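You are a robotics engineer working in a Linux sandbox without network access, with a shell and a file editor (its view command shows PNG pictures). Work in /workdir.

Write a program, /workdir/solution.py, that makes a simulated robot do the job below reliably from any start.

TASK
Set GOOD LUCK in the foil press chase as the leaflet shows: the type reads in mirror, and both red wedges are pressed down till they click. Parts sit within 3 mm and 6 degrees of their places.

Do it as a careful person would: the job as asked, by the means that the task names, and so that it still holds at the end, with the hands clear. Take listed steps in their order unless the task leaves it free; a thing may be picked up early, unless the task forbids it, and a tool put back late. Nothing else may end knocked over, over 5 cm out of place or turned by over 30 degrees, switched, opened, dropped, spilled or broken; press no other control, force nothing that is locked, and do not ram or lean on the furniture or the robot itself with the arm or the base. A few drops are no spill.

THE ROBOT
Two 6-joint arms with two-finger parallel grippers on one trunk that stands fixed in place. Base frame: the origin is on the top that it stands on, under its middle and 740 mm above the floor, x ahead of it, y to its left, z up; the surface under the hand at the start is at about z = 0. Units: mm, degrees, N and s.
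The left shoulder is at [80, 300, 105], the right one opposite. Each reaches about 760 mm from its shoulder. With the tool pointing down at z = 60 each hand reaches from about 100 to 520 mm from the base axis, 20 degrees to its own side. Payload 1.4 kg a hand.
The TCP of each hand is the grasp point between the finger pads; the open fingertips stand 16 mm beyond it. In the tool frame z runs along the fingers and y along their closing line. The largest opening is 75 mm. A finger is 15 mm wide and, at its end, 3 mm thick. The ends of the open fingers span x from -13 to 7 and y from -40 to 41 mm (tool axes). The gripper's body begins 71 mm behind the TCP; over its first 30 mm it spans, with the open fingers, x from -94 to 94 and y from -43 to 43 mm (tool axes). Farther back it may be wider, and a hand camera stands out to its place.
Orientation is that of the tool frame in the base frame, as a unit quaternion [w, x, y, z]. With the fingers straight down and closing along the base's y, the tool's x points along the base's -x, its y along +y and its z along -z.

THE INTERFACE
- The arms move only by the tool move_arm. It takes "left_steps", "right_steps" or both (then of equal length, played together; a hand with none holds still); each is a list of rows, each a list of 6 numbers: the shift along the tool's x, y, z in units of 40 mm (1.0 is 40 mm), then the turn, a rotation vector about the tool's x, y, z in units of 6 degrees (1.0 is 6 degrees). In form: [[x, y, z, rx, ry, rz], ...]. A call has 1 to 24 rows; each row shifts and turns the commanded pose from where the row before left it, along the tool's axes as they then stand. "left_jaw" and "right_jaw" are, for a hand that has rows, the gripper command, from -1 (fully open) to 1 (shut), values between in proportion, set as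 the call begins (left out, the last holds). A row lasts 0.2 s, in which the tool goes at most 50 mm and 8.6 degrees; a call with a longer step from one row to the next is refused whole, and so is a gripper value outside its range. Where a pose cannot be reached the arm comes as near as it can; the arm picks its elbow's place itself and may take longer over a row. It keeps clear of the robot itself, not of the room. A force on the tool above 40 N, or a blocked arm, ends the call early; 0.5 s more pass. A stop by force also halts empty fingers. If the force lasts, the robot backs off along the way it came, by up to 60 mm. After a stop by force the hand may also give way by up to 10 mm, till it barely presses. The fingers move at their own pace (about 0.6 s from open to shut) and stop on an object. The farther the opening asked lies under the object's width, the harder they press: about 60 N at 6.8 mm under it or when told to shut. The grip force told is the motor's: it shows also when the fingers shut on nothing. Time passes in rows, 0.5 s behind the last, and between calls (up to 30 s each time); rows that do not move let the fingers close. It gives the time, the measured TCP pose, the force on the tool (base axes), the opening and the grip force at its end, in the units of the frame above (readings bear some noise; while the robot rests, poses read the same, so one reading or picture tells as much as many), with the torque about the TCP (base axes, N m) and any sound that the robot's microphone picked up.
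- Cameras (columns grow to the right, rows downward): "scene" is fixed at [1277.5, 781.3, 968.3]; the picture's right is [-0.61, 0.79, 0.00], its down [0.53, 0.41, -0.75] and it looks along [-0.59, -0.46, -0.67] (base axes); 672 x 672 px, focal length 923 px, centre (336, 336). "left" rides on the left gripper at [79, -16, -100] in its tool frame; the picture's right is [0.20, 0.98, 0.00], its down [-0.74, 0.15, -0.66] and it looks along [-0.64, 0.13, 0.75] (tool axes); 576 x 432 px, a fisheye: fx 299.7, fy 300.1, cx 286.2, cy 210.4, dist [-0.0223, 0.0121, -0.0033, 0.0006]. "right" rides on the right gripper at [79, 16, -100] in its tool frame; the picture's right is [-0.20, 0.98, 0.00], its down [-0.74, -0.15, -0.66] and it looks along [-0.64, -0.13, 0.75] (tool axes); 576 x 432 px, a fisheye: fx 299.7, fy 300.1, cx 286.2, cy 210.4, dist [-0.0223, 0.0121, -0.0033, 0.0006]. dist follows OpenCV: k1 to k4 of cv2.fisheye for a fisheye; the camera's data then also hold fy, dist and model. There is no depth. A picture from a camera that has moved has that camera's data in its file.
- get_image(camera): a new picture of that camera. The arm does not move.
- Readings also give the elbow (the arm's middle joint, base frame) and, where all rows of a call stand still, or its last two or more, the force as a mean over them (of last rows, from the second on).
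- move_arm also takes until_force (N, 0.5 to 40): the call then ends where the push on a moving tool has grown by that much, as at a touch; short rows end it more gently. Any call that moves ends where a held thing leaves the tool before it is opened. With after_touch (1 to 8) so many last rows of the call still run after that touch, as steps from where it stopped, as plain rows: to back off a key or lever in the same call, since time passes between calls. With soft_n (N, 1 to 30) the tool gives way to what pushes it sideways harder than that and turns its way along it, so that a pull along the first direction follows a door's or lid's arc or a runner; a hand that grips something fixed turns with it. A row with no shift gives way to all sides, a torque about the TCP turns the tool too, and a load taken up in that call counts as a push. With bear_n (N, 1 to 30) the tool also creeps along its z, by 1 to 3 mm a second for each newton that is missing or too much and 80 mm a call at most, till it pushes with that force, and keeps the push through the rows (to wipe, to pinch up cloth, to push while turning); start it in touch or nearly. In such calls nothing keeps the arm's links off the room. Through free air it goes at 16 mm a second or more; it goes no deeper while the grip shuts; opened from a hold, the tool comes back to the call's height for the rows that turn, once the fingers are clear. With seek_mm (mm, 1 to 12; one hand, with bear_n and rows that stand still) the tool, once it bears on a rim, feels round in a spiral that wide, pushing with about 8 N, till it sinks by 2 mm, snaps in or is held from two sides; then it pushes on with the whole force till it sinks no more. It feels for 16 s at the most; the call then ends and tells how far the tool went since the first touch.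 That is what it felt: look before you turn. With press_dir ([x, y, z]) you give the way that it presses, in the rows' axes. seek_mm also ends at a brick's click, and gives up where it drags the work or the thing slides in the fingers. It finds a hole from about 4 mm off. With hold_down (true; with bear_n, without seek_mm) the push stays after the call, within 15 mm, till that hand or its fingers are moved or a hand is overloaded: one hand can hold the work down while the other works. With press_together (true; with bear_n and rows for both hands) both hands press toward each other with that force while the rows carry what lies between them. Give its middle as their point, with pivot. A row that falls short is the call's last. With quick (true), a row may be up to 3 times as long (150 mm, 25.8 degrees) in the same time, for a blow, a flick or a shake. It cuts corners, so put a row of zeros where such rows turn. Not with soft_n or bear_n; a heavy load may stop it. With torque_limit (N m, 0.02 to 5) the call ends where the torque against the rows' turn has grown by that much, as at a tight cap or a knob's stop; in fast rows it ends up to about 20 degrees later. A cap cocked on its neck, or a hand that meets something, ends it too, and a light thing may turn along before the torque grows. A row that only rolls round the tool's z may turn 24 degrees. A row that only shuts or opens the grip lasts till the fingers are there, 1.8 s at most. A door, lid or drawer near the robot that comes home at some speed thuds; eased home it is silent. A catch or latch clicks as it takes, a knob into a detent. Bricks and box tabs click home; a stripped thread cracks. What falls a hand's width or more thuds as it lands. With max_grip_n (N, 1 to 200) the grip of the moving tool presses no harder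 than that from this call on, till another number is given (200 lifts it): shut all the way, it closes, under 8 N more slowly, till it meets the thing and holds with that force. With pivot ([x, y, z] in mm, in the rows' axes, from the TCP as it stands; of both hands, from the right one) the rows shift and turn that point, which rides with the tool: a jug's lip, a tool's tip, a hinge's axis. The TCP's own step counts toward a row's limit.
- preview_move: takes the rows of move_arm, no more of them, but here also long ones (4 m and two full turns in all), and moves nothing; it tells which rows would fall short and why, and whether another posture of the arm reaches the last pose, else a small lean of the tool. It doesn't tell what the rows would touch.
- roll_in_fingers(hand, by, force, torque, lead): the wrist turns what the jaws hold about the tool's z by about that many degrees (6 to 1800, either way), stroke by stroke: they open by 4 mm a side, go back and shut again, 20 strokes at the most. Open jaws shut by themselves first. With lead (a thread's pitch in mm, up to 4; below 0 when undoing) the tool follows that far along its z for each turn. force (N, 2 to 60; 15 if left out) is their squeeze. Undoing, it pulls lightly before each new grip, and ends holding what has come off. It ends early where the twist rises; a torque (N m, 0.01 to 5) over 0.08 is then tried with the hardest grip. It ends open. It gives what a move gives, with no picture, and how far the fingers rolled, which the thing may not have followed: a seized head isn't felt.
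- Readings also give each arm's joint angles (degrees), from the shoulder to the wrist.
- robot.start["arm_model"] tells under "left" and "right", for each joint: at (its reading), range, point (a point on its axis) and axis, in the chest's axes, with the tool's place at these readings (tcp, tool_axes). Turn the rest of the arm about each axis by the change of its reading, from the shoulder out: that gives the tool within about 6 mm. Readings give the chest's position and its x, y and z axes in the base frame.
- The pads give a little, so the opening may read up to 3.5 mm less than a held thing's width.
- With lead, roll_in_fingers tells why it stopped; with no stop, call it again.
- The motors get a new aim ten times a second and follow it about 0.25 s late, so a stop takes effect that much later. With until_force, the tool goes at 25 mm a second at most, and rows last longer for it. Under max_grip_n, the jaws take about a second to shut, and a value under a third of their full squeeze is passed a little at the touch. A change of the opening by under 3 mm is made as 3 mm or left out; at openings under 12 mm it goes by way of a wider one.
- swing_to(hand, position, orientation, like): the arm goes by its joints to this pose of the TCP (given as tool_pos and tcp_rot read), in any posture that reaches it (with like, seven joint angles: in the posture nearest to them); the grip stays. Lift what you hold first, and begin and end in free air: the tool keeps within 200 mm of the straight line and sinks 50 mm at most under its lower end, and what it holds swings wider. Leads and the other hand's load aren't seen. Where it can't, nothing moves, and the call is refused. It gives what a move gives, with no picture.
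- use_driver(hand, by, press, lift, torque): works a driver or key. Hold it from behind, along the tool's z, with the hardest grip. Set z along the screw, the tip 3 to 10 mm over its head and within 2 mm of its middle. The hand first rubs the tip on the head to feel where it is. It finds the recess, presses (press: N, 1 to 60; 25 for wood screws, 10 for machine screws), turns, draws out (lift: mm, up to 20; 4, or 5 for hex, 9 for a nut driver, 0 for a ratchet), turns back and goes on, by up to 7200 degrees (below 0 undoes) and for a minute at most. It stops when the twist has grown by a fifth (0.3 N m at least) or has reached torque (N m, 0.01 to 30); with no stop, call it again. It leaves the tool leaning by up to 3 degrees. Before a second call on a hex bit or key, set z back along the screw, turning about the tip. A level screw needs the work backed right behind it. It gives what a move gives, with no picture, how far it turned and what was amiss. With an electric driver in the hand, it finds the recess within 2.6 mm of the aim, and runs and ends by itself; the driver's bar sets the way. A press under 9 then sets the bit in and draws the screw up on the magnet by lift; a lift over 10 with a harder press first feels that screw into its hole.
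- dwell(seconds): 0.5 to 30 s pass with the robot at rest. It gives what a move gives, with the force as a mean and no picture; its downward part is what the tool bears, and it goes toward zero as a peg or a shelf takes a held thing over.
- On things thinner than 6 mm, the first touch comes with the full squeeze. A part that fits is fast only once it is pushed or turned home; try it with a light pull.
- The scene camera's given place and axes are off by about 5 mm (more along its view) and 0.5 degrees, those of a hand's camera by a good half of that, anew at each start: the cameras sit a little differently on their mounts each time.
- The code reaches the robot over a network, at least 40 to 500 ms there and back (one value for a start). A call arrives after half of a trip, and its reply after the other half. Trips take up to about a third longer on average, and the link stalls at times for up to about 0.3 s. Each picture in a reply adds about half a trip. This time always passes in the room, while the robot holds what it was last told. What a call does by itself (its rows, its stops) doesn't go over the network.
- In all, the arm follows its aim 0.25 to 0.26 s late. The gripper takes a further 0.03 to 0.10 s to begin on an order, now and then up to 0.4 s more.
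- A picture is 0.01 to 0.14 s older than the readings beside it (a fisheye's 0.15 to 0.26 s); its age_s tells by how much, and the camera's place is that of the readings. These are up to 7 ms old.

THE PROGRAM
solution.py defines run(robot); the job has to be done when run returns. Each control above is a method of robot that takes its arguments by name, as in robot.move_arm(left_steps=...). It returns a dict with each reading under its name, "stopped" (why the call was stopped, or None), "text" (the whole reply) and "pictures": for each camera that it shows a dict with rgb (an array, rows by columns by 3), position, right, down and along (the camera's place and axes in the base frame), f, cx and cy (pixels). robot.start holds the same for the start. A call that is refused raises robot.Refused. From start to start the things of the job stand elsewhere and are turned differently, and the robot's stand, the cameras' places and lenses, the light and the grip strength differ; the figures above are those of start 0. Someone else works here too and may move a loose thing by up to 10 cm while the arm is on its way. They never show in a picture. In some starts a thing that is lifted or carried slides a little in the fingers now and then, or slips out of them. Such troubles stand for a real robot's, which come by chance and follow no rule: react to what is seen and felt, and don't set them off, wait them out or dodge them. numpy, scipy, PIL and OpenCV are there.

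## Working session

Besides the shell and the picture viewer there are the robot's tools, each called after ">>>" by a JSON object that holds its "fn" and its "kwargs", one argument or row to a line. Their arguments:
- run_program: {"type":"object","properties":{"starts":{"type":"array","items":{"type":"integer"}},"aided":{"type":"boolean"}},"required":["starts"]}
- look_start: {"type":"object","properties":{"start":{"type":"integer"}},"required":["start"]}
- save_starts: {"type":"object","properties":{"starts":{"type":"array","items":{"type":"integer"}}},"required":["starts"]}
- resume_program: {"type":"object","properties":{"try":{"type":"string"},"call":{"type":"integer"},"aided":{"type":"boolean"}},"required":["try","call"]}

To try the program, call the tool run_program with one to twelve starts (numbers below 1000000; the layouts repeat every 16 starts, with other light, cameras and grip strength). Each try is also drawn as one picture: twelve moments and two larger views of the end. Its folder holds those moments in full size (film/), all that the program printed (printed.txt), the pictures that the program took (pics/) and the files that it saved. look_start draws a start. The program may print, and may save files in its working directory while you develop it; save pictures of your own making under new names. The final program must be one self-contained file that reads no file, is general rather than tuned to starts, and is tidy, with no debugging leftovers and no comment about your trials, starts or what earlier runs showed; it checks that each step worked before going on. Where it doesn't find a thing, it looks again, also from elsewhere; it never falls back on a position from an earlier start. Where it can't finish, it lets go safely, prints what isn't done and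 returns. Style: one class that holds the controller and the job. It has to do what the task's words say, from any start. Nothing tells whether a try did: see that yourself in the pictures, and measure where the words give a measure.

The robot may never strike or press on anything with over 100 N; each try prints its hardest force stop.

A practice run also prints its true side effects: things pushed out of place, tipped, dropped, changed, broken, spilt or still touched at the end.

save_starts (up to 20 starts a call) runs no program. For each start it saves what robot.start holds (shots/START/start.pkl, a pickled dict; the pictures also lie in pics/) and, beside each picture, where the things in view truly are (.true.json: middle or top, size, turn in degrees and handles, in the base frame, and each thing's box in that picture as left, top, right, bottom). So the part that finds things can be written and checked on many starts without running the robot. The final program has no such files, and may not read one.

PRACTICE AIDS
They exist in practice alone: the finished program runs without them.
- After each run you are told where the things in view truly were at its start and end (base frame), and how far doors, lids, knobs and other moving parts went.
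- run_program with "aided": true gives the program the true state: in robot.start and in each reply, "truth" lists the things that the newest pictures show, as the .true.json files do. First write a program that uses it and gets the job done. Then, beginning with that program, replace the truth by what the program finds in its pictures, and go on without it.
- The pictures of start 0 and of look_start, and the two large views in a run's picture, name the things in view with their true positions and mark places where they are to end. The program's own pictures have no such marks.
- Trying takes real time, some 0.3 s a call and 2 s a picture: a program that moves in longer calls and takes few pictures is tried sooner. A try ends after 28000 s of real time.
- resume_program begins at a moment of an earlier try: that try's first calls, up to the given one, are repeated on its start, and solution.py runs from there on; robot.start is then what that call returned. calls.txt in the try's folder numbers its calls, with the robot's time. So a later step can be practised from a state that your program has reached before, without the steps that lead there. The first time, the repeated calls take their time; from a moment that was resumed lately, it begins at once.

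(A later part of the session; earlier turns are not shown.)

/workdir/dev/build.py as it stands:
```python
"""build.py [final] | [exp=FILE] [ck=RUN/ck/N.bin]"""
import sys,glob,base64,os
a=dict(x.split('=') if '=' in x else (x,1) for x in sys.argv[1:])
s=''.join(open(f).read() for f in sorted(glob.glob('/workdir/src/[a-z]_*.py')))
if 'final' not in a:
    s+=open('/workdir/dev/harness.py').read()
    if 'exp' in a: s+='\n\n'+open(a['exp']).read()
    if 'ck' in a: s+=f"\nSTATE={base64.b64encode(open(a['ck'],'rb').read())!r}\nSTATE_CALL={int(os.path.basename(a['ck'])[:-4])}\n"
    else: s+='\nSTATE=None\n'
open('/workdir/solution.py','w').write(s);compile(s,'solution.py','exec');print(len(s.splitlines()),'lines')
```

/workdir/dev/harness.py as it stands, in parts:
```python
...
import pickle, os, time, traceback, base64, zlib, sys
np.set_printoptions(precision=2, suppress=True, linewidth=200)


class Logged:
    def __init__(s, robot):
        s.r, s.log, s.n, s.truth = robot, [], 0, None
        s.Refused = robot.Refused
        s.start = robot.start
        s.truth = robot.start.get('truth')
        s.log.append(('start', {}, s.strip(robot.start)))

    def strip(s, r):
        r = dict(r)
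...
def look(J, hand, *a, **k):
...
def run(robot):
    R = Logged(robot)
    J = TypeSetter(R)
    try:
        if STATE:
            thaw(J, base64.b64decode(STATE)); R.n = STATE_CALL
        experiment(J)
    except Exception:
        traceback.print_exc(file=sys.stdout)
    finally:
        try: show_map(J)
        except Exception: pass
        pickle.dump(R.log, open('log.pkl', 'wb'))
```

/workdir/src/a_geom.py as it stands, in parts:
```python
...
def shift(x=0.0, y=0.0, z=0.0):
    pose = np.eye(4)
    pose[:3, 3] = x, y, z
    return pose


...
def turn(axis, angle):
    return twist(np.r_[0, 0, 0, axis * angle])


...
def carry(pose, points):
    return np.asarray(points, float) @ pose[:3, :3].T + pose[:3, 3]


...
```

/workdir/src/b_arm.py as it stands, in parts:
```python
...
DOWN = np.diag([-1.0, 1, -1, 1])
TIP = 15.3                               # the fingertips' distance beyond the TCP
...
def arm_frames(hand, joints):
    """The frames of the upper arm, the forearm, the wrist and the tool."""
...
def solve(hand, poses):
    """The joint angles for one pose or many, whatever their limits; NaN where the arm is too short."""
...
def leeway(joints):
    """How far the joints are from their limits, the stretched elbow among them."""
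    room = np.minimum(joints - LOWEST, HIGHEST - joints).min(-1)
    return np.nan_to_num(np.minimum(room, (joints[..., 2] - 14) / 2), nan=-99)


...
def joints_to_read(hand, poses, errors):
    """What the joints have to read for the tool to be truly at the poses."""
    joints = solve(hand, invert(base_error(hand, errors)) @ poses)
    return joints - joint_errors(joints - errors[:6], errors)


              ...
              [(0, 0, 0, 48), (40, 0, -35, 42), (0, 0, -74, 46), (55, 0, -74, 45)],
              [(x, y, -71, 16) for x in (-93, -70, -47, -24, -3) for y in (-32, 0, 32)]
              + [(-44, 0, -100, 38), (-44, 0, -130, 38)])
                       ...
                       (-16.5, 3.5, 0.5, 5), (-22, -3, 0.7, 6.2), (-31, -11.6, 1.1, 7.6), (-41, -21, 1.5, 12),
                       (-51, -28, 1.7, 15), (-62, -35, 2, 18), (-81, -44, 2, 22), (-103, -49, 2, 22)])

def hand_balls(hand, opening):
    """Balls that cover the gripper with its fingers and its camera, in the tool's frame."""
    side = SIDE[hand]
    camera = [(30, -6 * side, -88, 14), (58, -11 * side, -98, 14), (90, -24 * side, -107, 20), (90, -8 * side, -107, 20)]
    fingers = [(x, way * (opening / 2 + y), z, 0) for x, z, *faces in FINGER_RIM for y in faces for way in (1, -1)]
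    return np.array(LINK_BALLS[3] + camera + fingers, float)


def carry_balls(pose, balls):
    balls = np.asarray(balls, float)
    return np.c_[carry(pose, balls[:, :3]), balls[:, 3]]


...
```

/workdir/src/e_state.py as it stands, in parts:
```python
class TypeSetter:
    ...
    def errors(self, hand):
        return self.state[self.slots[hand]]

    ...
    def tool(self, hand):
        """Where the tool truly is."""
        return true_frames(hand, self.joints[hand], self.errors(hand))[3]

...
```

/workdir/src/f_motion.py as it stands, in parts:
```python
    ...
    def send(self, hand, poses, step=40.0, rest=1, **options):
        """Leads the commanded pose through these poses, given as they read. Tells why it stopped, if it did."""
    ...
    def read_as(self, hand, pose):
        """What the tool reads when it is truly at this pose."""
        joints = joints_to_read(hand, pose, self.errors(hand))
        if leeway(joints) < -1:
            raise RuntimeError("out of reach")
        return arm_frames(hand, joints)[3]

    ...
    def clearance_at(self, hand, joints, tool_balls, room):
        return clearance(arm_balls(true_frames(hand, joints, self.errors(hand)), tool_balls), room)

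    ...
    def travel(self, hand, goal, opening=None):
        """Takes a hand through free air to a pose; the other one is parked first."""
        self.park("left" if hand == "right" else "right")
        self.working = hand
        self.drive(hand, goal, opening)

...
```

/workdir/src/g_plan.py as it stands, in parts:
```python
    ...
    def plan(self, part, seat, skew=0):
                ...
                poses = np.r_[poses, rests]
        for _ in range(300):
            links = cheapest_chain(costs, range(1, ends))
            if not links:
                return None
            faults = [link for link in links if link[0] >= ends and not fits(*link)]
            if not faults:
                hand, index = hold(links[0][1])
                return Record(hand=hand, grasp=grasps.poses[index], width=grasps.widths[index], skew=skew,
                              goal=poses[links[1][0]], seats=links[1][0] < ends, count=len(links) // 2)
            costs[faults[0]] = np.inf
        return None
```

```bash
cd /workdir && python - <<'E'
s=open('dev/harness.py').read()
s=s.replace("np.set_printoptions(precision=2, suppress=True, linewidth=200)\n","np.set_printoptions(precision=2, suppress=True, linewidth=200)\nTRACE = []\n\n\ndef say(*a, **k):\n    TRACE.append(' '.join(map(str, a)))\n    with open(TRACE_FILE, 'a') as f: f.write(TRACE[-1] + '\\n')\n\n\nTRACE_FILE = 'trace.txt'\n")
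s=s.replace("print(","say(").replace("traceback.print_exc(file=sys.stdout)","say(traceback.format_exc()); print(traceback.format_exc()[-600:])")
open('dev/harness.py','w').write(s)
E
ls runs/008_start12 runs/008_start12/ck; head -c 1500 runs/008_start15/printed.txt
cat > dev/x2.py <<'E'
def experiment(J):
    h = 'left'
    spot = np.array([330., 225, 0])
    def at(z, yaw, lean=0): return shift(*spot[:2], z) @ turn(Z, yaw) @ turn(Y, lean) @ DOWN
    J.travel(h, at(60, -70), 30); J.look(h)
    # dead band, joint by joint
    out = []
    q0 = solve(h, J.command[h])
    for j in range(6):
        seq = np.r_[np.arange(1, 7), np.arange(5, -7, -1), np.arange(-5, 1)] * (0.1 if j < 3 else 0.2)
        for d in seq:
            q = q0.copy(); q[j] += d
            J.send(h, [arm_frames(h, q)[3]], rest=0)
            out.append((j, q, J.joints[h], J.reply))
    pickle.dump(out, open('dead.pkl', 'wb'))
    say(J.robot.preview_move(left_steps=[[0, 0, -20, 0, 0, 0]])['text'])
    say(J.robot.preview_move(left_steps=[[0, 0, -1, 0, 0, 0]]))
E
python dev/build.py exp=dev/x2.py ck=runs/008_start12/ck/12.bin
```

```text
runs/008_start12:
calls.txt
ck
dbg
film
film.png
log.pkl
pics
printed.txt
solution.py

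runs/008_start12/ck:
12.bin
[0] 0s > find_fixtures
[3] 0s > survey fn [277.28  -1.09  16.  ]
  [6] look right [271.5 -91.8 128.1]h177 C -  NEW [('wedge', 1, 312, 149), ('T', 0, 311, -220), ('D', 0, 281, -164), ('O', 0, 395, -87), ('block', 0, 357, -4), ('L', 0, 435, 105), ('spacer', 0, 279, -355), ('spacer', 0, 351, -273)]  2.5s
  [8] look right [211.  -42.2  88. ]h-165 C - wedge T D O spacer NEW [('C', 0, 359, -9), ('E', 0, 250, 161)] GONE ['block'] 1.0s
  [10] look right [ 387.8 -108.7  132. ]h165 - - T O spacer NEW [('wedge', 1, 439, -13), ('U', 0, 486, -218)]  1.1s
  [12] look right [138.9 -11.6  89.5]h165 - - wedge E NEW [('K', 0, 107, 130)]  0.4s
  [15] look left [348.9 222.3 134.3]h-150 - - L NEW [('O', 0, 393, 216), ('G', 0, 410, 288)]  1.5s
  [17] look left [439.2 300.7 129.4]h-135 - - G   0.3s
  [19] look left [252.1 190.1 130. ]h-120 - - wedge L E O NEW [('spacer', 0, 467, 227)]  0.7s
  [22] look right [ 349.1 -378.7  130.6]h120 - - spacer   0.2s
  [24] look right [274.2 -89.9  90.1]h135 C - D C wedge NEW [('block', 0, 560, -14), ('spacer', 3, 515, -73)]  1.0s
  [26] look right [ 389.3 -110.4   87.3]h120 C - D O C wedge  GONE ['block', 'spacer'] 0.9s
  [28] look right [ 348.6 -376.6   89.6]h75 - - spacer   0.3s
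  [30] look right [ 439.  -303.4   90.6]h90 - - T D spacer spacer U   0.4s
  [33] look left [249.4 409.2  89.5]h120 - - K   0.2s
  [35] look left [425.6 205.1  90.2]h75 - - L E O  GONE ['spacer'] 1.2s
  [37] look left [170.2 107.3  89.3]h75 C - wedge C E wedge K   0.6s
  [39] look left1481 lines
```

>>> {"fn": "resume_program", "kwargs": {
  "try": "008_start12",
  "call": 12,
  "aided": true
}}

```text
start 12: the program ran to its end; ended at 147 s after 150 calls; force stops 0; side effects: none; picture: runs/009_start12/film.png
truly, at the start (base frame, mm): line spacing bar middle [194.0, 108.0, 5.0], turned -89.0 degrees; end spacer middle [258.0, -254.0, 10.0], turned 103.0 degrees; letter g type block middle [123.0, 125.0, 12.0], turned 86.0 degrees; letter o type block middle [380.0, 276.0, 12.0], turned -63.0 degrees; letter o type block middle [336.0, -297.0, 12.0], turned 175.0 degrees; letter d type block middle [226.0, -138.0, 12.0], turned 38.0 degrees; end spacer middle [305.0, 143.0, 10.0], turned 33.0 degrees; letter l type block middle [226.0, -210.0, 12.0], turned -44.0 degrees; letter u type block middle [392.0, -2.0, 12.0], turned -164.0 degrees; letter c type block middle [139.0, 198.0, 12.0], turned -12.0 degrees; letter k type block middle [223.0, 328.0, 12.0], turned -169.0 degrees; locking wedge middle [378.0, -102.0, 7.0], turned 116.0 degrees; locking wedge middle [352.0, -193.0, 7.0], turned 171.0 degrees; letter t type block middle [310.0, -220.0, 12.0], turned -94.0 degrees; letter e type block middle [250.0, 160.0, 12.0], turned -90.0 degrees; leaflet middle [554.0, 3.0, 133.0], turned -83.0 degrees
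truly, at the end (base frame, mm): line spacing bar middle [194.0, 108.0, 5.0], turned -89.0 degrees; end spacer middle [258.0, -254.0, 10.0], turned 103.0 degrees; letter g type block middle [123.0, 125.0, 12.0], turned 86.0 degrees; letter o type block middle [324.0, 319.0, 12.0], turned -63.0 degrees; letter o type block middle [336.0, -297.0, 12.0], turned 175.0 degrees; letter d type block middle [226.0, -138.0, 12.0], turned 38.0 degrees; end spacer middle [305.0, 143.0, 10.0], turned 33.0 degrees; letter l type block middle [226.0, -210.0, 12.0], turned -44.0 degrees; letter u type block middle [392.0, -2.0, 12.0], turned -164.0 degrees; letter c type block middle [139.0, 198.0, 12.0], turned -12.0 degrees; letter k type block middle [223.0, 328.0, 12.0], turned -169.0 degrees; locking wedge middle [378.0, -102.0, 7.0], turned 116.0 degrees; locking wedge middle [352.0, -193.0, 7.0], turned 171.0 degrees; letter e type block middle [250.0, 160.0, 12.0], turned -90.0 degrees; letter t type block middle [310.0, -220.0, 12.0], turned -94.0 degrees; leaflet middle [554.0, 3.0, 133.0], turned -83.0 degrees
```

```bash
cd /workdir && head -20 runs/009_start12/trace.txt | cut -c1-700; cat > /tmp/a.py <<'E'
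import pickle,numpy as np
np.set_printoptions(precision=2,suppress=True,linewidth=200)
D=pickle.load(open('runs/009_start12/dead.pkl','rb'))
q0=D[23][1]
print(q0)
for j in range(6):
    R=[d for d in D if d[0]==j]
    print('J',j+1)
    print(' cmd',np.array([d[1][j]-q0[j] for d in R]))
    print(' got',np.array([d[2][j]-q0[j] for d in R]))
    print(' jnt',np.array([np.delete(d[3]['left_joint angles'],2)[j]-q0[j] for d in R]))
    print(' all sd',np.array([d[2]-q0 for d in R]).std(0),'mean',np.array([d[2]-q0 for d in R]).mean(0))
E
python /tmp/a.py
```

```text
  [16] look left [329.2 224.6  61.2]h110 C - E spacer bar  GONE ['O'] 0.7s
left hand would fall short: row 1 (row 1: joint 4 at its end (1 is at the shoulder); short by 671.0 mm and 0.0 degrees; no clear posture reaches the last pose from here)
{'stopped': None, 'text': 'every row is in reach', 'every row is in reach': '', 'truth': [{'name': 'line spacing bar', 'centre': [194.0, 108.0, 5.0], 'size': [129.0, 18.0, 10.0], 'yaw': -89.0, 'tilt': 0, 'foot_top_z': [0.0, 10.0]}, {'name': 'end spacer', 'centre': [258.0, -254.0, 10.0], 'size': [12.0, 25.0, 19.0], 'yaw': 103.0, 'tilt': 0, 'foot_top_z': [0.0, 19.0]}, {'name': 'letter g type block', 'centre': [123.0, 125.0, 12.0], 'size': [22.0, 25.0, 23.0], 'yaw': 86.0, 'tilt': 0, 'foot_top_z': [0.0, 23.0]}, {'name': 'letter o type block', 'centre': [324.0, 319.0, 12.0], 'size': [23.0, 25.0, 23.0], 'yaw': -63.0, 'tilt': 0, 'foot_top_z': [0.0, 23.0]}, {'name': 'letter o type block', 'centre': 
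    wedge bench 1 [ 352.1 -196.6    7. ] -8.5
    O bench 0 [ 337.8 -302.4   10.9] 175.5
    T bench 0 [ 311.  -224.7   10.9] -93.4
    L bench 0 [ 226.3 -215.3   10.9] -43.6
    D bench 0 [ 225.8 -142.7   10.9] 38.1
    U bench 0 [391.5  -5.7  10.9] -164.0
    E bench 0 [248.1 156.2  10.9] -90.1
    spacer bench 0 [302.8 139.6   9.5] 33.3
    bar bench 0 [192.5 104.    5. ] 91.3
    wedge bench 1 [ 377.4 -105.2    7. ] -65.0
    G bench 0 [120.6 120.6  10.9] 85.7
    C bench 0 [136.4 194.1  10.9] -12.8
    spacer bench 0 [ 257.3 -257.5    9.5] 103.6
    K bench 0 [219.9 324.9  10.9] -168.7
    chase [283.9   -3.68 -89.68] leaflet [458.62 -11.13 -82.82]
    left [ 0.29  0.07  0.78  2.33  2.    3.87  0.05 -0.05 -0.03  0.02 -0.07  0.02 13.22 -2.13 -1.   -0.   -1.05 -0.03  0.37  0.27  1.66 -0.73]
    right [ 0.   -0.01 -0.01  0.   -0.    0.    0.   -0.   -0.    0.   -0.    0.    0.14  0.01  0.71  0.   -0.01  0.    0.2   0.1   1.6  -0.7 ]
[ 22.14   7.77 110.76  58.69  87.55 -51.33]
J 1
 cmd [ 0.1  0.2  0.3  0.4  0.5  0.6  0.5  0.4  0.3  0.2  0.1  0.  -0.1 -0.2 -0.3 -0.4 -0.5 -0.6 -0.5 -0.4 -0.3 -0.2 -0.1  0. ]
 got [-0.03 -0.04 -0.04  0.02  0.25  0.25  0.27  0.27  0.27  0.15  0.1   0.1   0.03 -0.13 -0.27 -0.39 -0.58 -0.7  -0.69 -0.44 -0.44 -0.33 -0.24 -0.25]
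 jnt [-0.04 -0.04 -0.04  0.06  0.26  0.26  0.26  0.26  0.26  0.16  0.06  0.06  0.06 -0.14 -0.24 -0.44 -0.54 -0.74 -0.74 -0.54 -0.54 -0.34 -0.24 -0.24]
 all sd [0.3  0.02 0.03 0.05 0.03 0.15] mean [-0.12 -0.06  0.05  0.   -0.15 -0.07]
J 2
 cmd [ 0.1  0.2  0.3  0.4  0.5  0.6  0.5  0.4  0.3  0.2  0.1  0.  -0.1 -0.2 -0.3 -0.4 -0.5 -0.6 -0.5 -0.4 -0.3 -0.2 -0.1  0. ]
 got [-0.05 -0.05  0.01  0.22  0.36  0.41  0.37  0.38  0.38  0.33  0.3   0.31  0.36  0.02  0.09  0.12  0.05 -0.17 -0.13 -0.14 -0.14 -0.14 -0.18 -0.14]
 jnt [-0.07 -0.07  0.03  0.23  0.33  0.33  0.33  0.33  0.33  0.33  0.33  0.33  0.33  0.03  0.13  0.03  0.03 -0.17 -0.17 -0.17 -0.17 -0.17 -0.17 -0.07]
 all sd [0.11 0.22 0.11 0.08 0.12 0.16] mean [-0.08  0.11  0.05 -0.07 -0.03  0.11]
J 3
 cmd [ 0.1  0.2  0.3  0.4  0.5  0.6  0.5  0.4  0.3  0.2  0.1  0.  -0.1 -0.2 -0.3 -0.4 -0.5 -0.6 -0.5 -0.4 -0.3 -0.2 -0.1  0. ]
 got [ 0.04  0.24  0.22  0.39  0.66  0.76  0.77  0.53  0.53  0.17  0.13 -0.19 -0.19 -0.4  -0.35 -0.28 -0.49 -0.76 -0.9  -0.86 -0.47 -0.35 -0.18  0.03]
 jnt [ 0.04  0.14  0.24  0.44  0.54  0.84  0.74  0.54  0.54  0.14  0.14 -0.26 -0.26 -0.26 -0.26 -0.26 -0.56 -0.86 -0.86 -0.76 -0.46 -0.36 -0.26  0.04]
 all sd [0.1  0.13 0.48 0.13 0.12 0.15] mean [ 0.04  0.04 -0.04 -0.    0.07 -0.  ]
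J 4
 cmd [ 0.2  0.4  0.6  0.8  1.   1.2  1.   0.8  0.6  0.4  0.2  0.  -0.2 -0.4 -0.6 -0.8 -1.  -1.2 -1.  -0.8 -0.6 -0.4 -0.2  0. ]
 got [-0.1   0.46  0.52  0.44  0.96  0.95  0.93  0.97  0.54  0.52  0.46 -0.2  -0.2  -0.46 -0.46 -0.94 -0.93 -1.33 -1.18 -1.17 -0.67 -0.58 -0.48 -0.52]
 jnt [-0.09  0.41  0.51  0.51  0.91  0.91  0.91  0.91  0.51  0.51  0.51 -0.09 -0.09 -0.39 -0.39 -0.99 -0.89 -1.29 -1.19 -1.19 -0.69 -0.59 -0.49 -0.49]
 all sd [0.07 0.09 0.1  0.73 0.09 0.16] mean [-0.    0.05  0.05 -0.1  -0.02 -0.05]
J 5
 cmd [ 0.2  0.4  0.6  0.8  1.   1.2  1.   0.8  0.6  0.4  0.2  0.  -0.2 -0.4 -0.6 -0.8 -1.  -1.2 -1.  -0.8 -0.6 -0.4 -0.2  0. ]
 got [ 0.28  0.28  0.27  0.52  0.53  0.97  1.01  0.92  0.9   0.62  0.73  0.2   0.2  -0.2  -0.07 -0.63 -0.64 -0.88 -0.86 -0.75 -0.86 -0.19 -0.19 -0.2 ]
 jnt [ 0.25  0.25  0.25  0.45  0.45  0.95  0.95  0.95  0.95  0.65  0.65  0.15  0.15 -0.05 -0.15 -0.65 -0.65 -0.85 -0.85 -0.85 -0.85 -0.25 -0.25 -0.25]
 all sd [0.09 0.05 0.11 0.11 0.61 0.08] mean [ 0.06 -0.01  0.11 -0.13  0.08 -0.03]
J 6
 cmd [ 0.2  0.4  0.6  0.8  1.   1.2  1.   0.8  0.6  0.4  0.2  0.  -0.2 -0.4 -0.6 -0.8 -1.  -1.2 -1.  -0.8 -0.6 -0.4 -0.2  0. ]
 got [ 0.06  0.55  0.63  0.63  1.01  1.02  1.    1.    0.58  0.64  0.67  0.16  0.18 -0.19 -0.28 -0.67 -0.66 -0.97 -0.91 -0.91 -0.53 -0.53 -0.06 -0.21]
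 jnt [ 0.03  0.53  0.53  0.53  0.93  0.93  0.93  0.93  0.53  0.53  0.53  0.13  0.13 -0.27 -0.27 -0.67 -0.67 -0.97 -0.97 -0.87 -0.57 -0.57 -0.17 -0.17]
 all sd [0.06 0.04 0.05 0.08 0.07 0.66] mean [ 0.05  0.13 -0.05  0.    0.    0.09]
```

```bash
cd /workdir && cat > dev/x3.py <<'E'
def experiment(J):
    h = 'left'
    def at(spot, z, yaw, lean=0): return shift(*spot[:2], z) @ turn(Z, yaw) @ turn(Y, lean) @ DOWN @ shift(z=-TIP)
    J.travel(h, at((330, 225), 60, -70), 25); J.look(h)
    J.travel(h, at((300, 280), 90, 0), 25); J.look(h)
    balls = hand_balls(h, 25)
    for lean in (0, 30, 38, 46, -46, -54, -60):
        room = J.room(h, parked=True); room.planes = room.planes[1:]
        best = None
        for x, y, yaw in product(range(200, 440, 20), range(150, 420, 20), range(-60, 61, 20)):
            T = at((x, y), 0, yaw, lean)
            if leeway(joints_to_read(h, T, J.errors(h))) < 8: continue
            c = J.clearance_at(h, joints_to_read(h, T, J.errors(h)), balls, room)
            if best is None or c > best[0]: best = (c, (x, y), yaw)
        c, spot, yaw = best
        b = carry_balls(at(spot, 0, yaw, lean), balls); z0 = -(b[:, 2] - b[:, 3]).min()
        say('lean', lean, best, 'model contact at tip height', round(z0, 1))
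        J.travel(h, at(spot, z0 + 45, yaw, lean), 25); J.look(h)
        J.send(h, [J.read_as(h, at(spot, z0 + 8, yaw, lean))], 8)
        z = z0 + 8
        while z > -12:
            z -= 2
            J.send(h, [J.read_as(h, at(spot, z, yaw, lean))], 8, rest=2)
            T = J.tool(h); tip = carry(T, TIP * Z); b = carry_balls(T, balls)
            f = J.reply.get(h + '_mean force')
            say(f'   cmd {z:.1f} tip {tip[2]:.1f} lean {np.degrees(np.arcsin(T[2,0])):.1f} lowest {(b[:,2]-b[:,3]).min():.1f}', J.reply[h + '_wrist_force'], f, J.reply[h + '_wrist_torque'])
            if J.reply[h + '_wrist_force'][2] > 12 or tip[2] - z > 6: break
        J.look(h, False)
        J.send(h, [J.read_as(h, at(spot, z0 + 45, yaw, lean))], 8)
E
python dev/build.py exp=dev/x3.py ck=runs/008_start12/ck/12.bin
```

```text
1493 lines
```

>>> {"fn": "resume_program", "kwargs": {
  "try": "008_start12",
  "call": 12
}}

```text
start 12: the program ran to its end; ended at 173 s after 109 calls; force stops 0; side effects: none; picture: runs/010_start12/film.png
truly, at the start (base frame, mm): line spacing bar middle [194.0, 108.0, 5.0], turned -89.0 degrees; end spacer middle [258.0, -254.0, 10.0], turned 103.0 degrees; letter g type block middle [123.0, 125.0, 12.0], turned 86.0 degrees; letter o type block middle [380.0, 276.0, 12.0], turned -63.0 degrees; letter o type block middle [336.0, -297.0, 12.0], turned 175.0 degrees; letter d type block middle [226.0, -138.0, 12.0], turned 38.0 degrees; end spacer middle [305.0, 143.0, 10.0], turned 33.0 degrees; letter l type block middle [226.0, -210.0, 12.0], turned -44.0 degrees; letter u type block middle [392.0, -2.0, 12.0], turned -164.0 degrees; letter c type block middle [139.0, 198.0, 12.0], turned -12.0 degrees; letter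 k type block middle [223.0, 328.0, 12.0], turned -169.0 degrees; locking wedge middle [378.0, -102.0, 7.0], turned 116.0 degrees; locking wedge middle [352.0, -193.0, 7.0], turned 171.0 degrees; letter t type block middle [310.0, -220.0, 12.0], turned -94.0 degrees; letter e type block middle [250.0, 160.0, 12.0], turned -90.0 degrees; leaflet middle [554.0, 3.0, 133.0], turned -83.0 degrees
truly, at the end (base frame, mm): line spacing bar middle [194.0, 108.0, 5.0], turned -89.0 degrees; end spacer middle [258.0, -254.0, 10.0], turned 103.0 degrees; letter g type block middle [123.0, 125.0, 12.0], turned 86.0 degrees; letter o type block middle [380.0, 276.0, 12.0], turned -63.0 degrees; letter o type block middle [336.0, -297.0, 12.0], turned 175.0 degrees; letter d type block middle [226.0, -138.0, 12.0], turned 38.0 degrees; end spacer middle [305.0, 143.0, 10.0], turned 33.0 degrees; letter l type block middle [226.0, -210.0, 12.0], turned -44.0 degrees; letter u type block middle [392.0, -2.0, 12.0], turned -164.0 degrees; letter c type block middle [139.0, 198.0, 12.0], turned -12.0 degrees; letter k type block middle [166.0, 371.0, 12.0], turned -171.0 degrees; locking wedge middle [378.0, -102.0, 7.0], turned 116.0 degrees; locking wedge middle [352.0, -193.0, 7.0], turned 171.0 degrees; letter t type block middle [310.0, -220.0, 12.0], turned -94.0 degrees; letter e type block middle [250.0, 160.0, 12.0], turned -90.0 degrees; leaflet middle [554.0, 3.0, 133.0], turned -83.0 degrees
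```

```bash
cd /workdir && grep -v bench $(ls -d runs/* | tail -1)/trace.txt | cut -c1-170
```

```text
  [16] look left [330.8 224.9  75.9]h110 C - E spacer bar O   0.8s
  [18] look left [300.6 277.9 104.4]h180 C L U E spacer O K   0.6s
lean 0 (np.float64(31.48476295511017), (280, 390), -40) model contact at tip height -0.0
  [20] look left [279.9 389.2  60.6]h140 C - E spacer K   0.3s
   cmd 6.0 tip 7.3 lean -0.2 lowest 7.3 [0.1, 0.5, 1.0] [-0.21, 0.3, 1.01] [-0.01, 0.02, -0.03]
   cmd 4.0 tip 5.3 lean -0.2 lowest 5.2 [-0.3, 0.6, 0.8] [-0.26, 0.17, 0.55] [0.0, 0.01, -0.02]
   cmd 2.0 tip 3.6 lean -0.2 lowest 3.5 [-0.2, -0.2, 0.7] [-0.23, -0.09, 0.74] [0.0, -0.03, 0.0]
   cmd 0.0 tip 1.8 lean -0.2 lowest 1.8 [0.2, 0.4, 0.5] [-0.52, 0.39, 0.73] [-0.02, 0.03, 0.0]
   cmd -2.0 tip 1.3 lean -0.2 lowest 1.2 [1.0, 0.6, 2.6] [0.17, 0.38, 3.59] [-0.02, -0.04, -0.03]
   cmd -4.0 tip 1.2 lean -0.2 lowest 1.1 [0.4, 0.0, 5.2] [0.74, 0.05, 5.52] [0.05, -0.04, 0.0]
   cmd -6.0 tip 1.0 lean -0.2 lowest 0.9 [0.4, 0.1, 6.6] [0.46, 0.03, 7.14] [0.01, -0.04, -0.04]
  [29] look left [281.5 390.2  16.3]h140 C -    0.1s
lean 30 (np.float64(24.825996356861992), (220, 410), -20) model contact at tip height 3.8
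  [32] look left [226.7 406.4  60.9]h160 - - spacer K   0.6s
   cmd 9.8 tip 10.6 lean 30.0 lowest 6.8 [0.5, 0.7, 0.5] [0.73, 0.11, 0.63] [-0.01, 0.03, 0.01]
   cmd 7.8 tip 9.4 lean 29.9 lowest 5.6 [-0.8, -0.4, 0.6] [-0.21, -0.36, 1.03] [-0.03, -0.01, 0.01]
   cmd 5.8 tip 6.7 lean 30.0 lowest 2.9 [-0.3, -0.1, 0.3] [0.4, 0.31, 0.82] [-0.02, 0.01, 0.01]
   cmd 3.8 tip 5.2 lean 30.0 lowest 1.4 [-0.2, -0.4, -0.2] [0.64, -0.06, 0.41] [0.03, 0.02, -0.02]
   cmd 1.8 tip 4.4 lean 30.0 lowest 0.6 [0.3, 0.4, 2.3] [0.46, -0.53, 2.68] [-0.04, -0.08, 0.01]
   cmd -0.2 tip 4.3 lean 30.0 lowest 0.5 [0.3, -0.1, 3.2] [2.17, -0.34, 3.32] [-0.03, -0.04, 0.02]
   cmd -2.2 tip 4.1 lean 30.0 lowest 0.3 [2.8, -1.0, 5.0] [2.45, -0.74, 5.05] [-0.04, -0.03, -0.03]
  [41] look left [228.  407.6  17.1]h160 - -    0.0s
lean 38 (np.float64(19.532262533487597), (240, 410), -40) model contact at tip height 12.7
  [44] look left [247.3 404.2  69.8]h141 - - E spacer K   0.2s
   cmd 18.7 tip 20.8 lean 37.6 lowest 8.9 [-0.4, -0.8, 0.7] [0.01, 0.4, 0.98] [-0.02, -0.01, 0.0]
   cmd 16.7 tip 18.5 lean 37.6 lowest 6.6 [0.3, -0.1, 1.3] [-0.24, 0.11, 0.57] [-0.02, 0.02, 0.02]
   cmd 14.7 tip 16.3 lean 37.6 lowest 4.4 [0.0, 0.4, 0.1] [0.38, 0.0, 0.93] [-0.03, 0.01, 0.01]
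   cmd 12.7 tip 14.3 lean 37.6 lowest 2.3 [-0.1, 0.5, 0.0] [-0.76, 0.25, 1.35] [0.02, 0.0, 0.03]
   cmd 10.7 tip 11.5 lean 37.6 lowest -0.6 [-0.4, 0.3, 0.2] [0.57, 0.48, 0.72] [-0.03, 0.02, -0.01]
   cmd 8.7 tip 10.0 lean 37.5 lowest -1.8 [0.7, 0.3, 1.4] [-0.46, 0.74, 0.82] [-0.01, 0.01, 0.01]
   cmd 6.7 tip 7.6 lean 37.6 lowest -4.2 [-0.3, 0.3, 0.3] [-0.16, 0.75, 0.89] [0.0, 0.0, 0.03]
   cmd 4.7 tip 5.8 lean 37.7 lowest -6.3 [0.0, -0.2, 1.0] [-0.94, -0.25, 0.72] [-0.01, 0.01, 0.01]
   cmd 2.7 tip 5.0 lean 37.7 lowest -7.2 [-0.8, -0.7, 1.6] [-0.16, -0.51, 2.22] [-0.06, 0.0, 0.04]
   cmd 0.7 tip 4.9 lean 37.7 lowest -7.3 [0.1, -0.5, 2.2] [-0.4, -0.46, 2.85] [-0.05, -0.05, 0.03]
   cmd -1.3 tip 4.7 lean 37.9 lowest -7.8 [-0.9, -0.2, 4.9] [-0.61, -0.47, 5.06] [-0.28, -0.36, -0.01]
  [57] look left [247.7 404.8  16.7]h140 - -    0.0s
lean 46 (np.float64(16.754614547069593), (260, 250), 60) model contact at tip height 29.4
  [60] look left [264.3 260.2  85.5]h-120 - - E spacer bar G C NEW [('K', 0, 162, 367)]  0.8s
   cmd 35.4 tip 36.1 lean 46.1 lowest 6.5 [0.2, 0.0, 0.2] [-0.23, -0.11, 0.63] [-0.01, 0.05, 0.0]
   cmd 33.4 tip 34.0 lean 46.1 lowest 4.4 [-0.5, -0.6, 0.6] [0.3, -0.55, 1.01] [0.04, 0.01, -0.02]
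   cmd 31.4 tip 32.3 lean 46.0 lowest 2.7 [-0.3, -0.2, -0.4] [0.5, 0.54, 0.24] [-0.02, -0.02, -0.01]
   cmd 29.4 tip 30.9 lean 45.9 lowest 1.7 [0.1, -0.7, 0.3] [0.39, -0.04, 0.58] [-0.01, 0.01, -0.01]
   cmd 27.4 tip 29.2 lean 45.9 lowest 0.0 [0.7, 0.8, 0.7] [0.28, 0.38, 0.79] [0.02, -0.01, -0.03]
   cmd 25.4 tip 26.9 lean 45.9 lowest -2.3 [-0.3, -0.2, 0.9] [0.21, 0.13, 0.75] [0.0, 0.03, 0.0]
   cmd 23.4 tip 25.0 lean 45.9 lowest -4.1 [-0.1, -1.2, 0.6] [0.14, -0.16, 1.05] [0.0, 0.04, -0.04]
   cmd 21.4 tip 23.0 lean 45.9 lowest -6.1 [-0.3, -0.6, 0.5] [-0.26, 0.19, 0.64] [-0.03, -0.02, -0.04]
   cmd 19.4 tip 22.1 lean 45.9 lowest -7.1 [-0.3, -0.3, 0.6] [-0.43, -0.34, 0.84] [0.03, 0.04, 0.0]
   cmd 17.4 tip 21.3 lean 45.9 lowest -7.9 [0.0, 0.6, 1.7] [-1.27, -0.91, 2.85] [0.17, -0.17, 0.04]
   cmd 15.4 tip 21.1 lean 45.9 lowest -8.1 [-1.2, -0.9, 4.2] [-1.11, 0.01, 3.96] [0.32, -0.28, 0.04]
   cmd 13.4 tip 21.0 lean 45.9 lowest -8.2 [-1.6, -0.2, 4.9] [-0.53, -0.02, 5.62] [0.4, -0.34, 0.05]
  [74] look left [266.6 260.5  31.1]h-120 - -    0.0s
lean -46 (np.float64(32.846606925921236), (380, 350), -40) model contact at tip height 4.3
  [77] look left [371.2 358.4  59. ]h140 - L    0.2s
   cmd 10.3 tip 12.5 lean -46.0 lowest 8.1 [-0.9, -0.2, 1.1] [-0.08, 0.19, 0.75] [-0.02, 0.01, 0.0]
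   cmd 8.3 tip 10.3 lean -45.9 lowest 5.9 [0.0, 0.5, 0.7] [0.06, -0.24, 0.74] [0.04, 0.04, -0.01]
   cmd 6.3 tip 8.7 lean -46.0 lowest 4.4 [-0.4, 0.6, 0.3] [-0.35, 0.07, 0.87] [0.02, 0.06, 0.03]
   cmd 4.3 tip 6.2 lean -46.0 lowest 1.8 [0.4, 0.1, 0.9] [-1.06, -0.46, 0.47] [0.01, 0.02, 0.0]
   cmd 2.3 tip 5.7 lean -46.0 lowest 1.3 [-0.8, -0.6, 2.7] [-1.04, 0.77, 3.09] [0.04, 0.12, 0.0]
   cmd 0.3 tip 5.7 lean -46.2 lowest 1.3 [-1.7, -0.1, 3.7] [-2.13, -0.3, 3.39] [-0.02, 0.1, -0.02]
   cmd -1.7 tip 5.6 lean -46.3 lowest 1.3 [-1.3, 0.7, 5.1] [-1.93, 0.6, 5.46] [-0.03, 0.16, -0.03]
  [86] look left [372.5 357.4  16.2]h140 - -    0.1s
lean -54 (np.float64(32.206094886903884), (400, 390), -20) model contact at tip height 20.9
  [89] look left [388.8 392.5  75.9]h160 - L    0.2s
   cmd 26.9 tip 29.5 lean -54.3 lowest 7.6 [0.4, 0.1, 1.3] [-0.24, 0.17, 1.13] [0.01, 0.0, -0.06]
   cmd 24.9 tip 26.9 lean -54.4 lowest 5.1 [-0.3, 0.7, 1.4] [-0.65, -0.04, 0.81] [-0.01, 0.02, -0.03]
   cmd 22.9 tip 26.5 lean -54.4 lowest 4.6 [-0.6, 0.6, 1.2] [-0.03, 0.38, 0.59] [0.01, -0.02, 0.01]
   cmd 20.9 tip 24.0 lean -54.4 lowest 2.1 [-0.2, 0.6, -0.6] [-0.36, 0.26, 1.21] [0.01, 0.01, -0.02]
   cmd 18.9 tip 22.7 lean -54.3 lowest 0.8 [0.8, -0.4, 0.1] [0.39, 0.2, 1.18] [-0.01, 0.0, -0.04]
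   cmd 16.9 tip 20.3 lean -54.2 lowest -1.2 [0.1, 1.4, 0.7] [-0.09, -0.04, 1.26] [-0.03, 0.0, -0.01]
   cmd 14.9 tip 17.5 lean -54.4 lowest -4.4 [0.0, 0.7, 1.1] [0.52, 0.21, 1.3] [-0.02, 0.04, -0.05]
   cmd 12.9 tip 16.2 lean -54.5 lowest -6.0 [-0.7, 0.7, -0.2] [-0.16, 0.01, 1.35] [0.0, -0.01, 0.01]
   cmd 10.9 tip 14.4 lean -54.5 lowest -7.7 [0.1, 0.3, 0.5] [-0.94, -0.07, 1.25] [0.0, 0.0, -0.01]
   cmd 8.9 tip 12.9 lean -54.5 lowest -9.3 [0.5, 0.0, 0.5] [0.08, -0.16, 1.89] [0.0, -0.01, -0.02]
   cmd 6.9 tip 12.0 lean -54.5 lowest -10.2 [-0.1, -0.3, 3.3] [-0.68, 0.12, 3.91] [0.12, 0.49, -0.02]
   cmd 4.9 tip 11.5 lean -54.4 lowest -10.5 [-1.7, -0.2, 6.2] [-1.51, -0.6, 6.34] [0.16, 0.84, 0.06]
  [103] look left [389.9 394.7  20.5]h160 - -    0.0s
lean -60 (np.float64(31.823513911841303), (400, 390), -20) model contact at tip height 36.8
  [106] look left [388.4 393.4  89.1]h160 - L    0.1s
   cmd 42.8 tip 44.9 lean -60.2 lowest 7.5 [-0.1, -0.3, 1.9] [-0.33, -0.34, 1.11] [-0.03, 0.02, 0.02]
   cmd 40.8 tip 42.8 lean -60.2 lowest 5.4 [-0.2, -0.6, 0.3] [-0.08, -0.16, 1.27] [-0.02, 0.03, 0.01]
   cmd 38.8 tip 40.9 lean -60.2 lowest 3.6 [0.2, -1.0, 0.2] [-0.27, -0.01, 1.13] [-0.02, -0.01, 0.01]
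   cmd 36.8 tip 39.6 lean -60.2 lowest 2.2 [0.0, 0.5, 0.2] [-0.11, -0.38, 1.59] [-0.03, 0.02, -0.01]
   cmd 34.8 tip 37.6 lean -60.3 lowest -0.2 [-0.8, 0.5, -0.6] [-0.23, 0.38, 1.14] [-0.02, 0.0, 0.01]
   cmd 32.8 tip 34.5 lean -60.4 lowest -3.3 [-0.4, 0.5, -0.5] [0.86, 0.41, 0.6] [-0.01, 0.04, -0.02]
   cmd 30.8 tip 33.1 lean -60.4 lowest -4.7 [-0.2, -0.5, 1.3] [-0.17, 0.07, 1.07] [-0.02, 0.04, 0.02]
   cmd 28.8 tip 31.1 lean -60.4 lowest -6.8 [0.2, -0.7, 1.4] [-0.21, 0.45, 1.36] [-0.03, 0.03, -0.02]
   cmd 26.8 tip 30.0 lean -60.3 lowest -7.8 [0.5, -0.2, 0.6] [0.0, 0.22, 1.32] [0.02, 0.03, 0.02]
   cmd 24.8 tip 28.1 lean -60.2 lowest -9.3 [-0.1, -0.8, 2.8] [-0.94, 0.1, 2.65] [0.13, 0.41, -0.02]
   cmd 22.8 tip 27.8 lean -60.2 lowest -9.6 [-1.9, -0.9, 5.0] [-1.53, -0.37, 5.09] [0.1, 0.69, -0.04]
   cmd 20.8 tip 27.7 lean -60.2 lowest -9.7 [-0.7, 0.0, 5.5] [-1.41, -0.5, 6.71] [0.16, 0.99, 0.04]
  [120] look left [389.  395.7  35.2]h160 - -    0.0s
    chase [283.93  -3.35 -89.69] leaflet [457.67 -12.23 -82.59]
    left [ 0.2   0.54  0.47  2.73  1.78  3.74 -0.01  0.01  0.01 -0.    0.07 -0.05 14.25 -2.4  -2.78 -0.15 -1.34 -0.02 -0.09  0.35  0.93 -0.69]
    right [ 0.   -0.01 -0.01  0.   -0.    0.    0.   -0.   -0.    0.   -0.    0.    0.14  0.01  0.71  0.   -0.01  0.    0.2   0.1   1.6  -0.7 ]
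```

```bash
cd /workdir
python - <<'E'
s=open('src/b_arm.py').read()
s=s.replace("for x in (-93, -70, -47, -24, -3)","for x in (-90, -68, -46, -24, -3)").replace("(-103, -49, 2, 22)","(-95, -50, 2, 22)")
s=s.replace("(90, -24 * side, -107, 20), (90, -8 * side, -107, 20)]","(88, -28 * side, -108, 15), (88, -8 * side, -108, 15)]")
open('src/b_arm.py','w').write(s)
s=open('src/g_plan.py').read()
s=s.replace("width=grasps.widths[index], skew=skew,\n                              goal=poses[links[1][0]], seats","width=grasps.widths[index], skew=skew,\n                              goal=poses[links[1][0]], seats")
open('src/g_plan.py','w').write(s)
E
(timeout 550 python dev/t_plan.py 12 6 & timeout 550 python dev/t_plan.py 0 13; wait)
```

```text
0 19 35 bar:FAIL[796. 248.]| spacer:l-5 | spacer:l-5 | G:l-15 l0 | O:l-45 l-5 | O:l-5 | D:l-10 | L:l-5 l0 | U:absent| C:l10 l-5 | K:l-50s15 l-10 | wedge:l20 r-50 l-10 | wedge:r-50 l-10 
12 18 46 bar:r-5 | spacer:r-5 | spacer:l-5 | G:l0 r0 | O:l-5 | O:r0 | D:l-5 | L:r0 | U:r-10 | C:l0 | K:l0 r0 | wedge:r-50 l0 | wedge:r0 r-50 l0 
13 18 25 bar:l-20 | spacer:l-5 | spacer:l-5 | G:l-15 | O:l-5 | O:l-5 | D:l-10 | L:l-40 l0 | U:l-5 | C:FAIL[753. 182.]| K:l-50 l-5 | wedge:l0 l-50 l-15 | wedge:l0 l-50 l-10 
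6 18 35 bar:r5 | spacer:r-5 | spacer:r0 r-5 | G:r0 | O:r-20 | O:r0 | D:r0 | L:r0 | U:r0 | C:r0 | K:r0 | wedge:r0 r-50 r0 | wedge:r0 r-50 r0 
```

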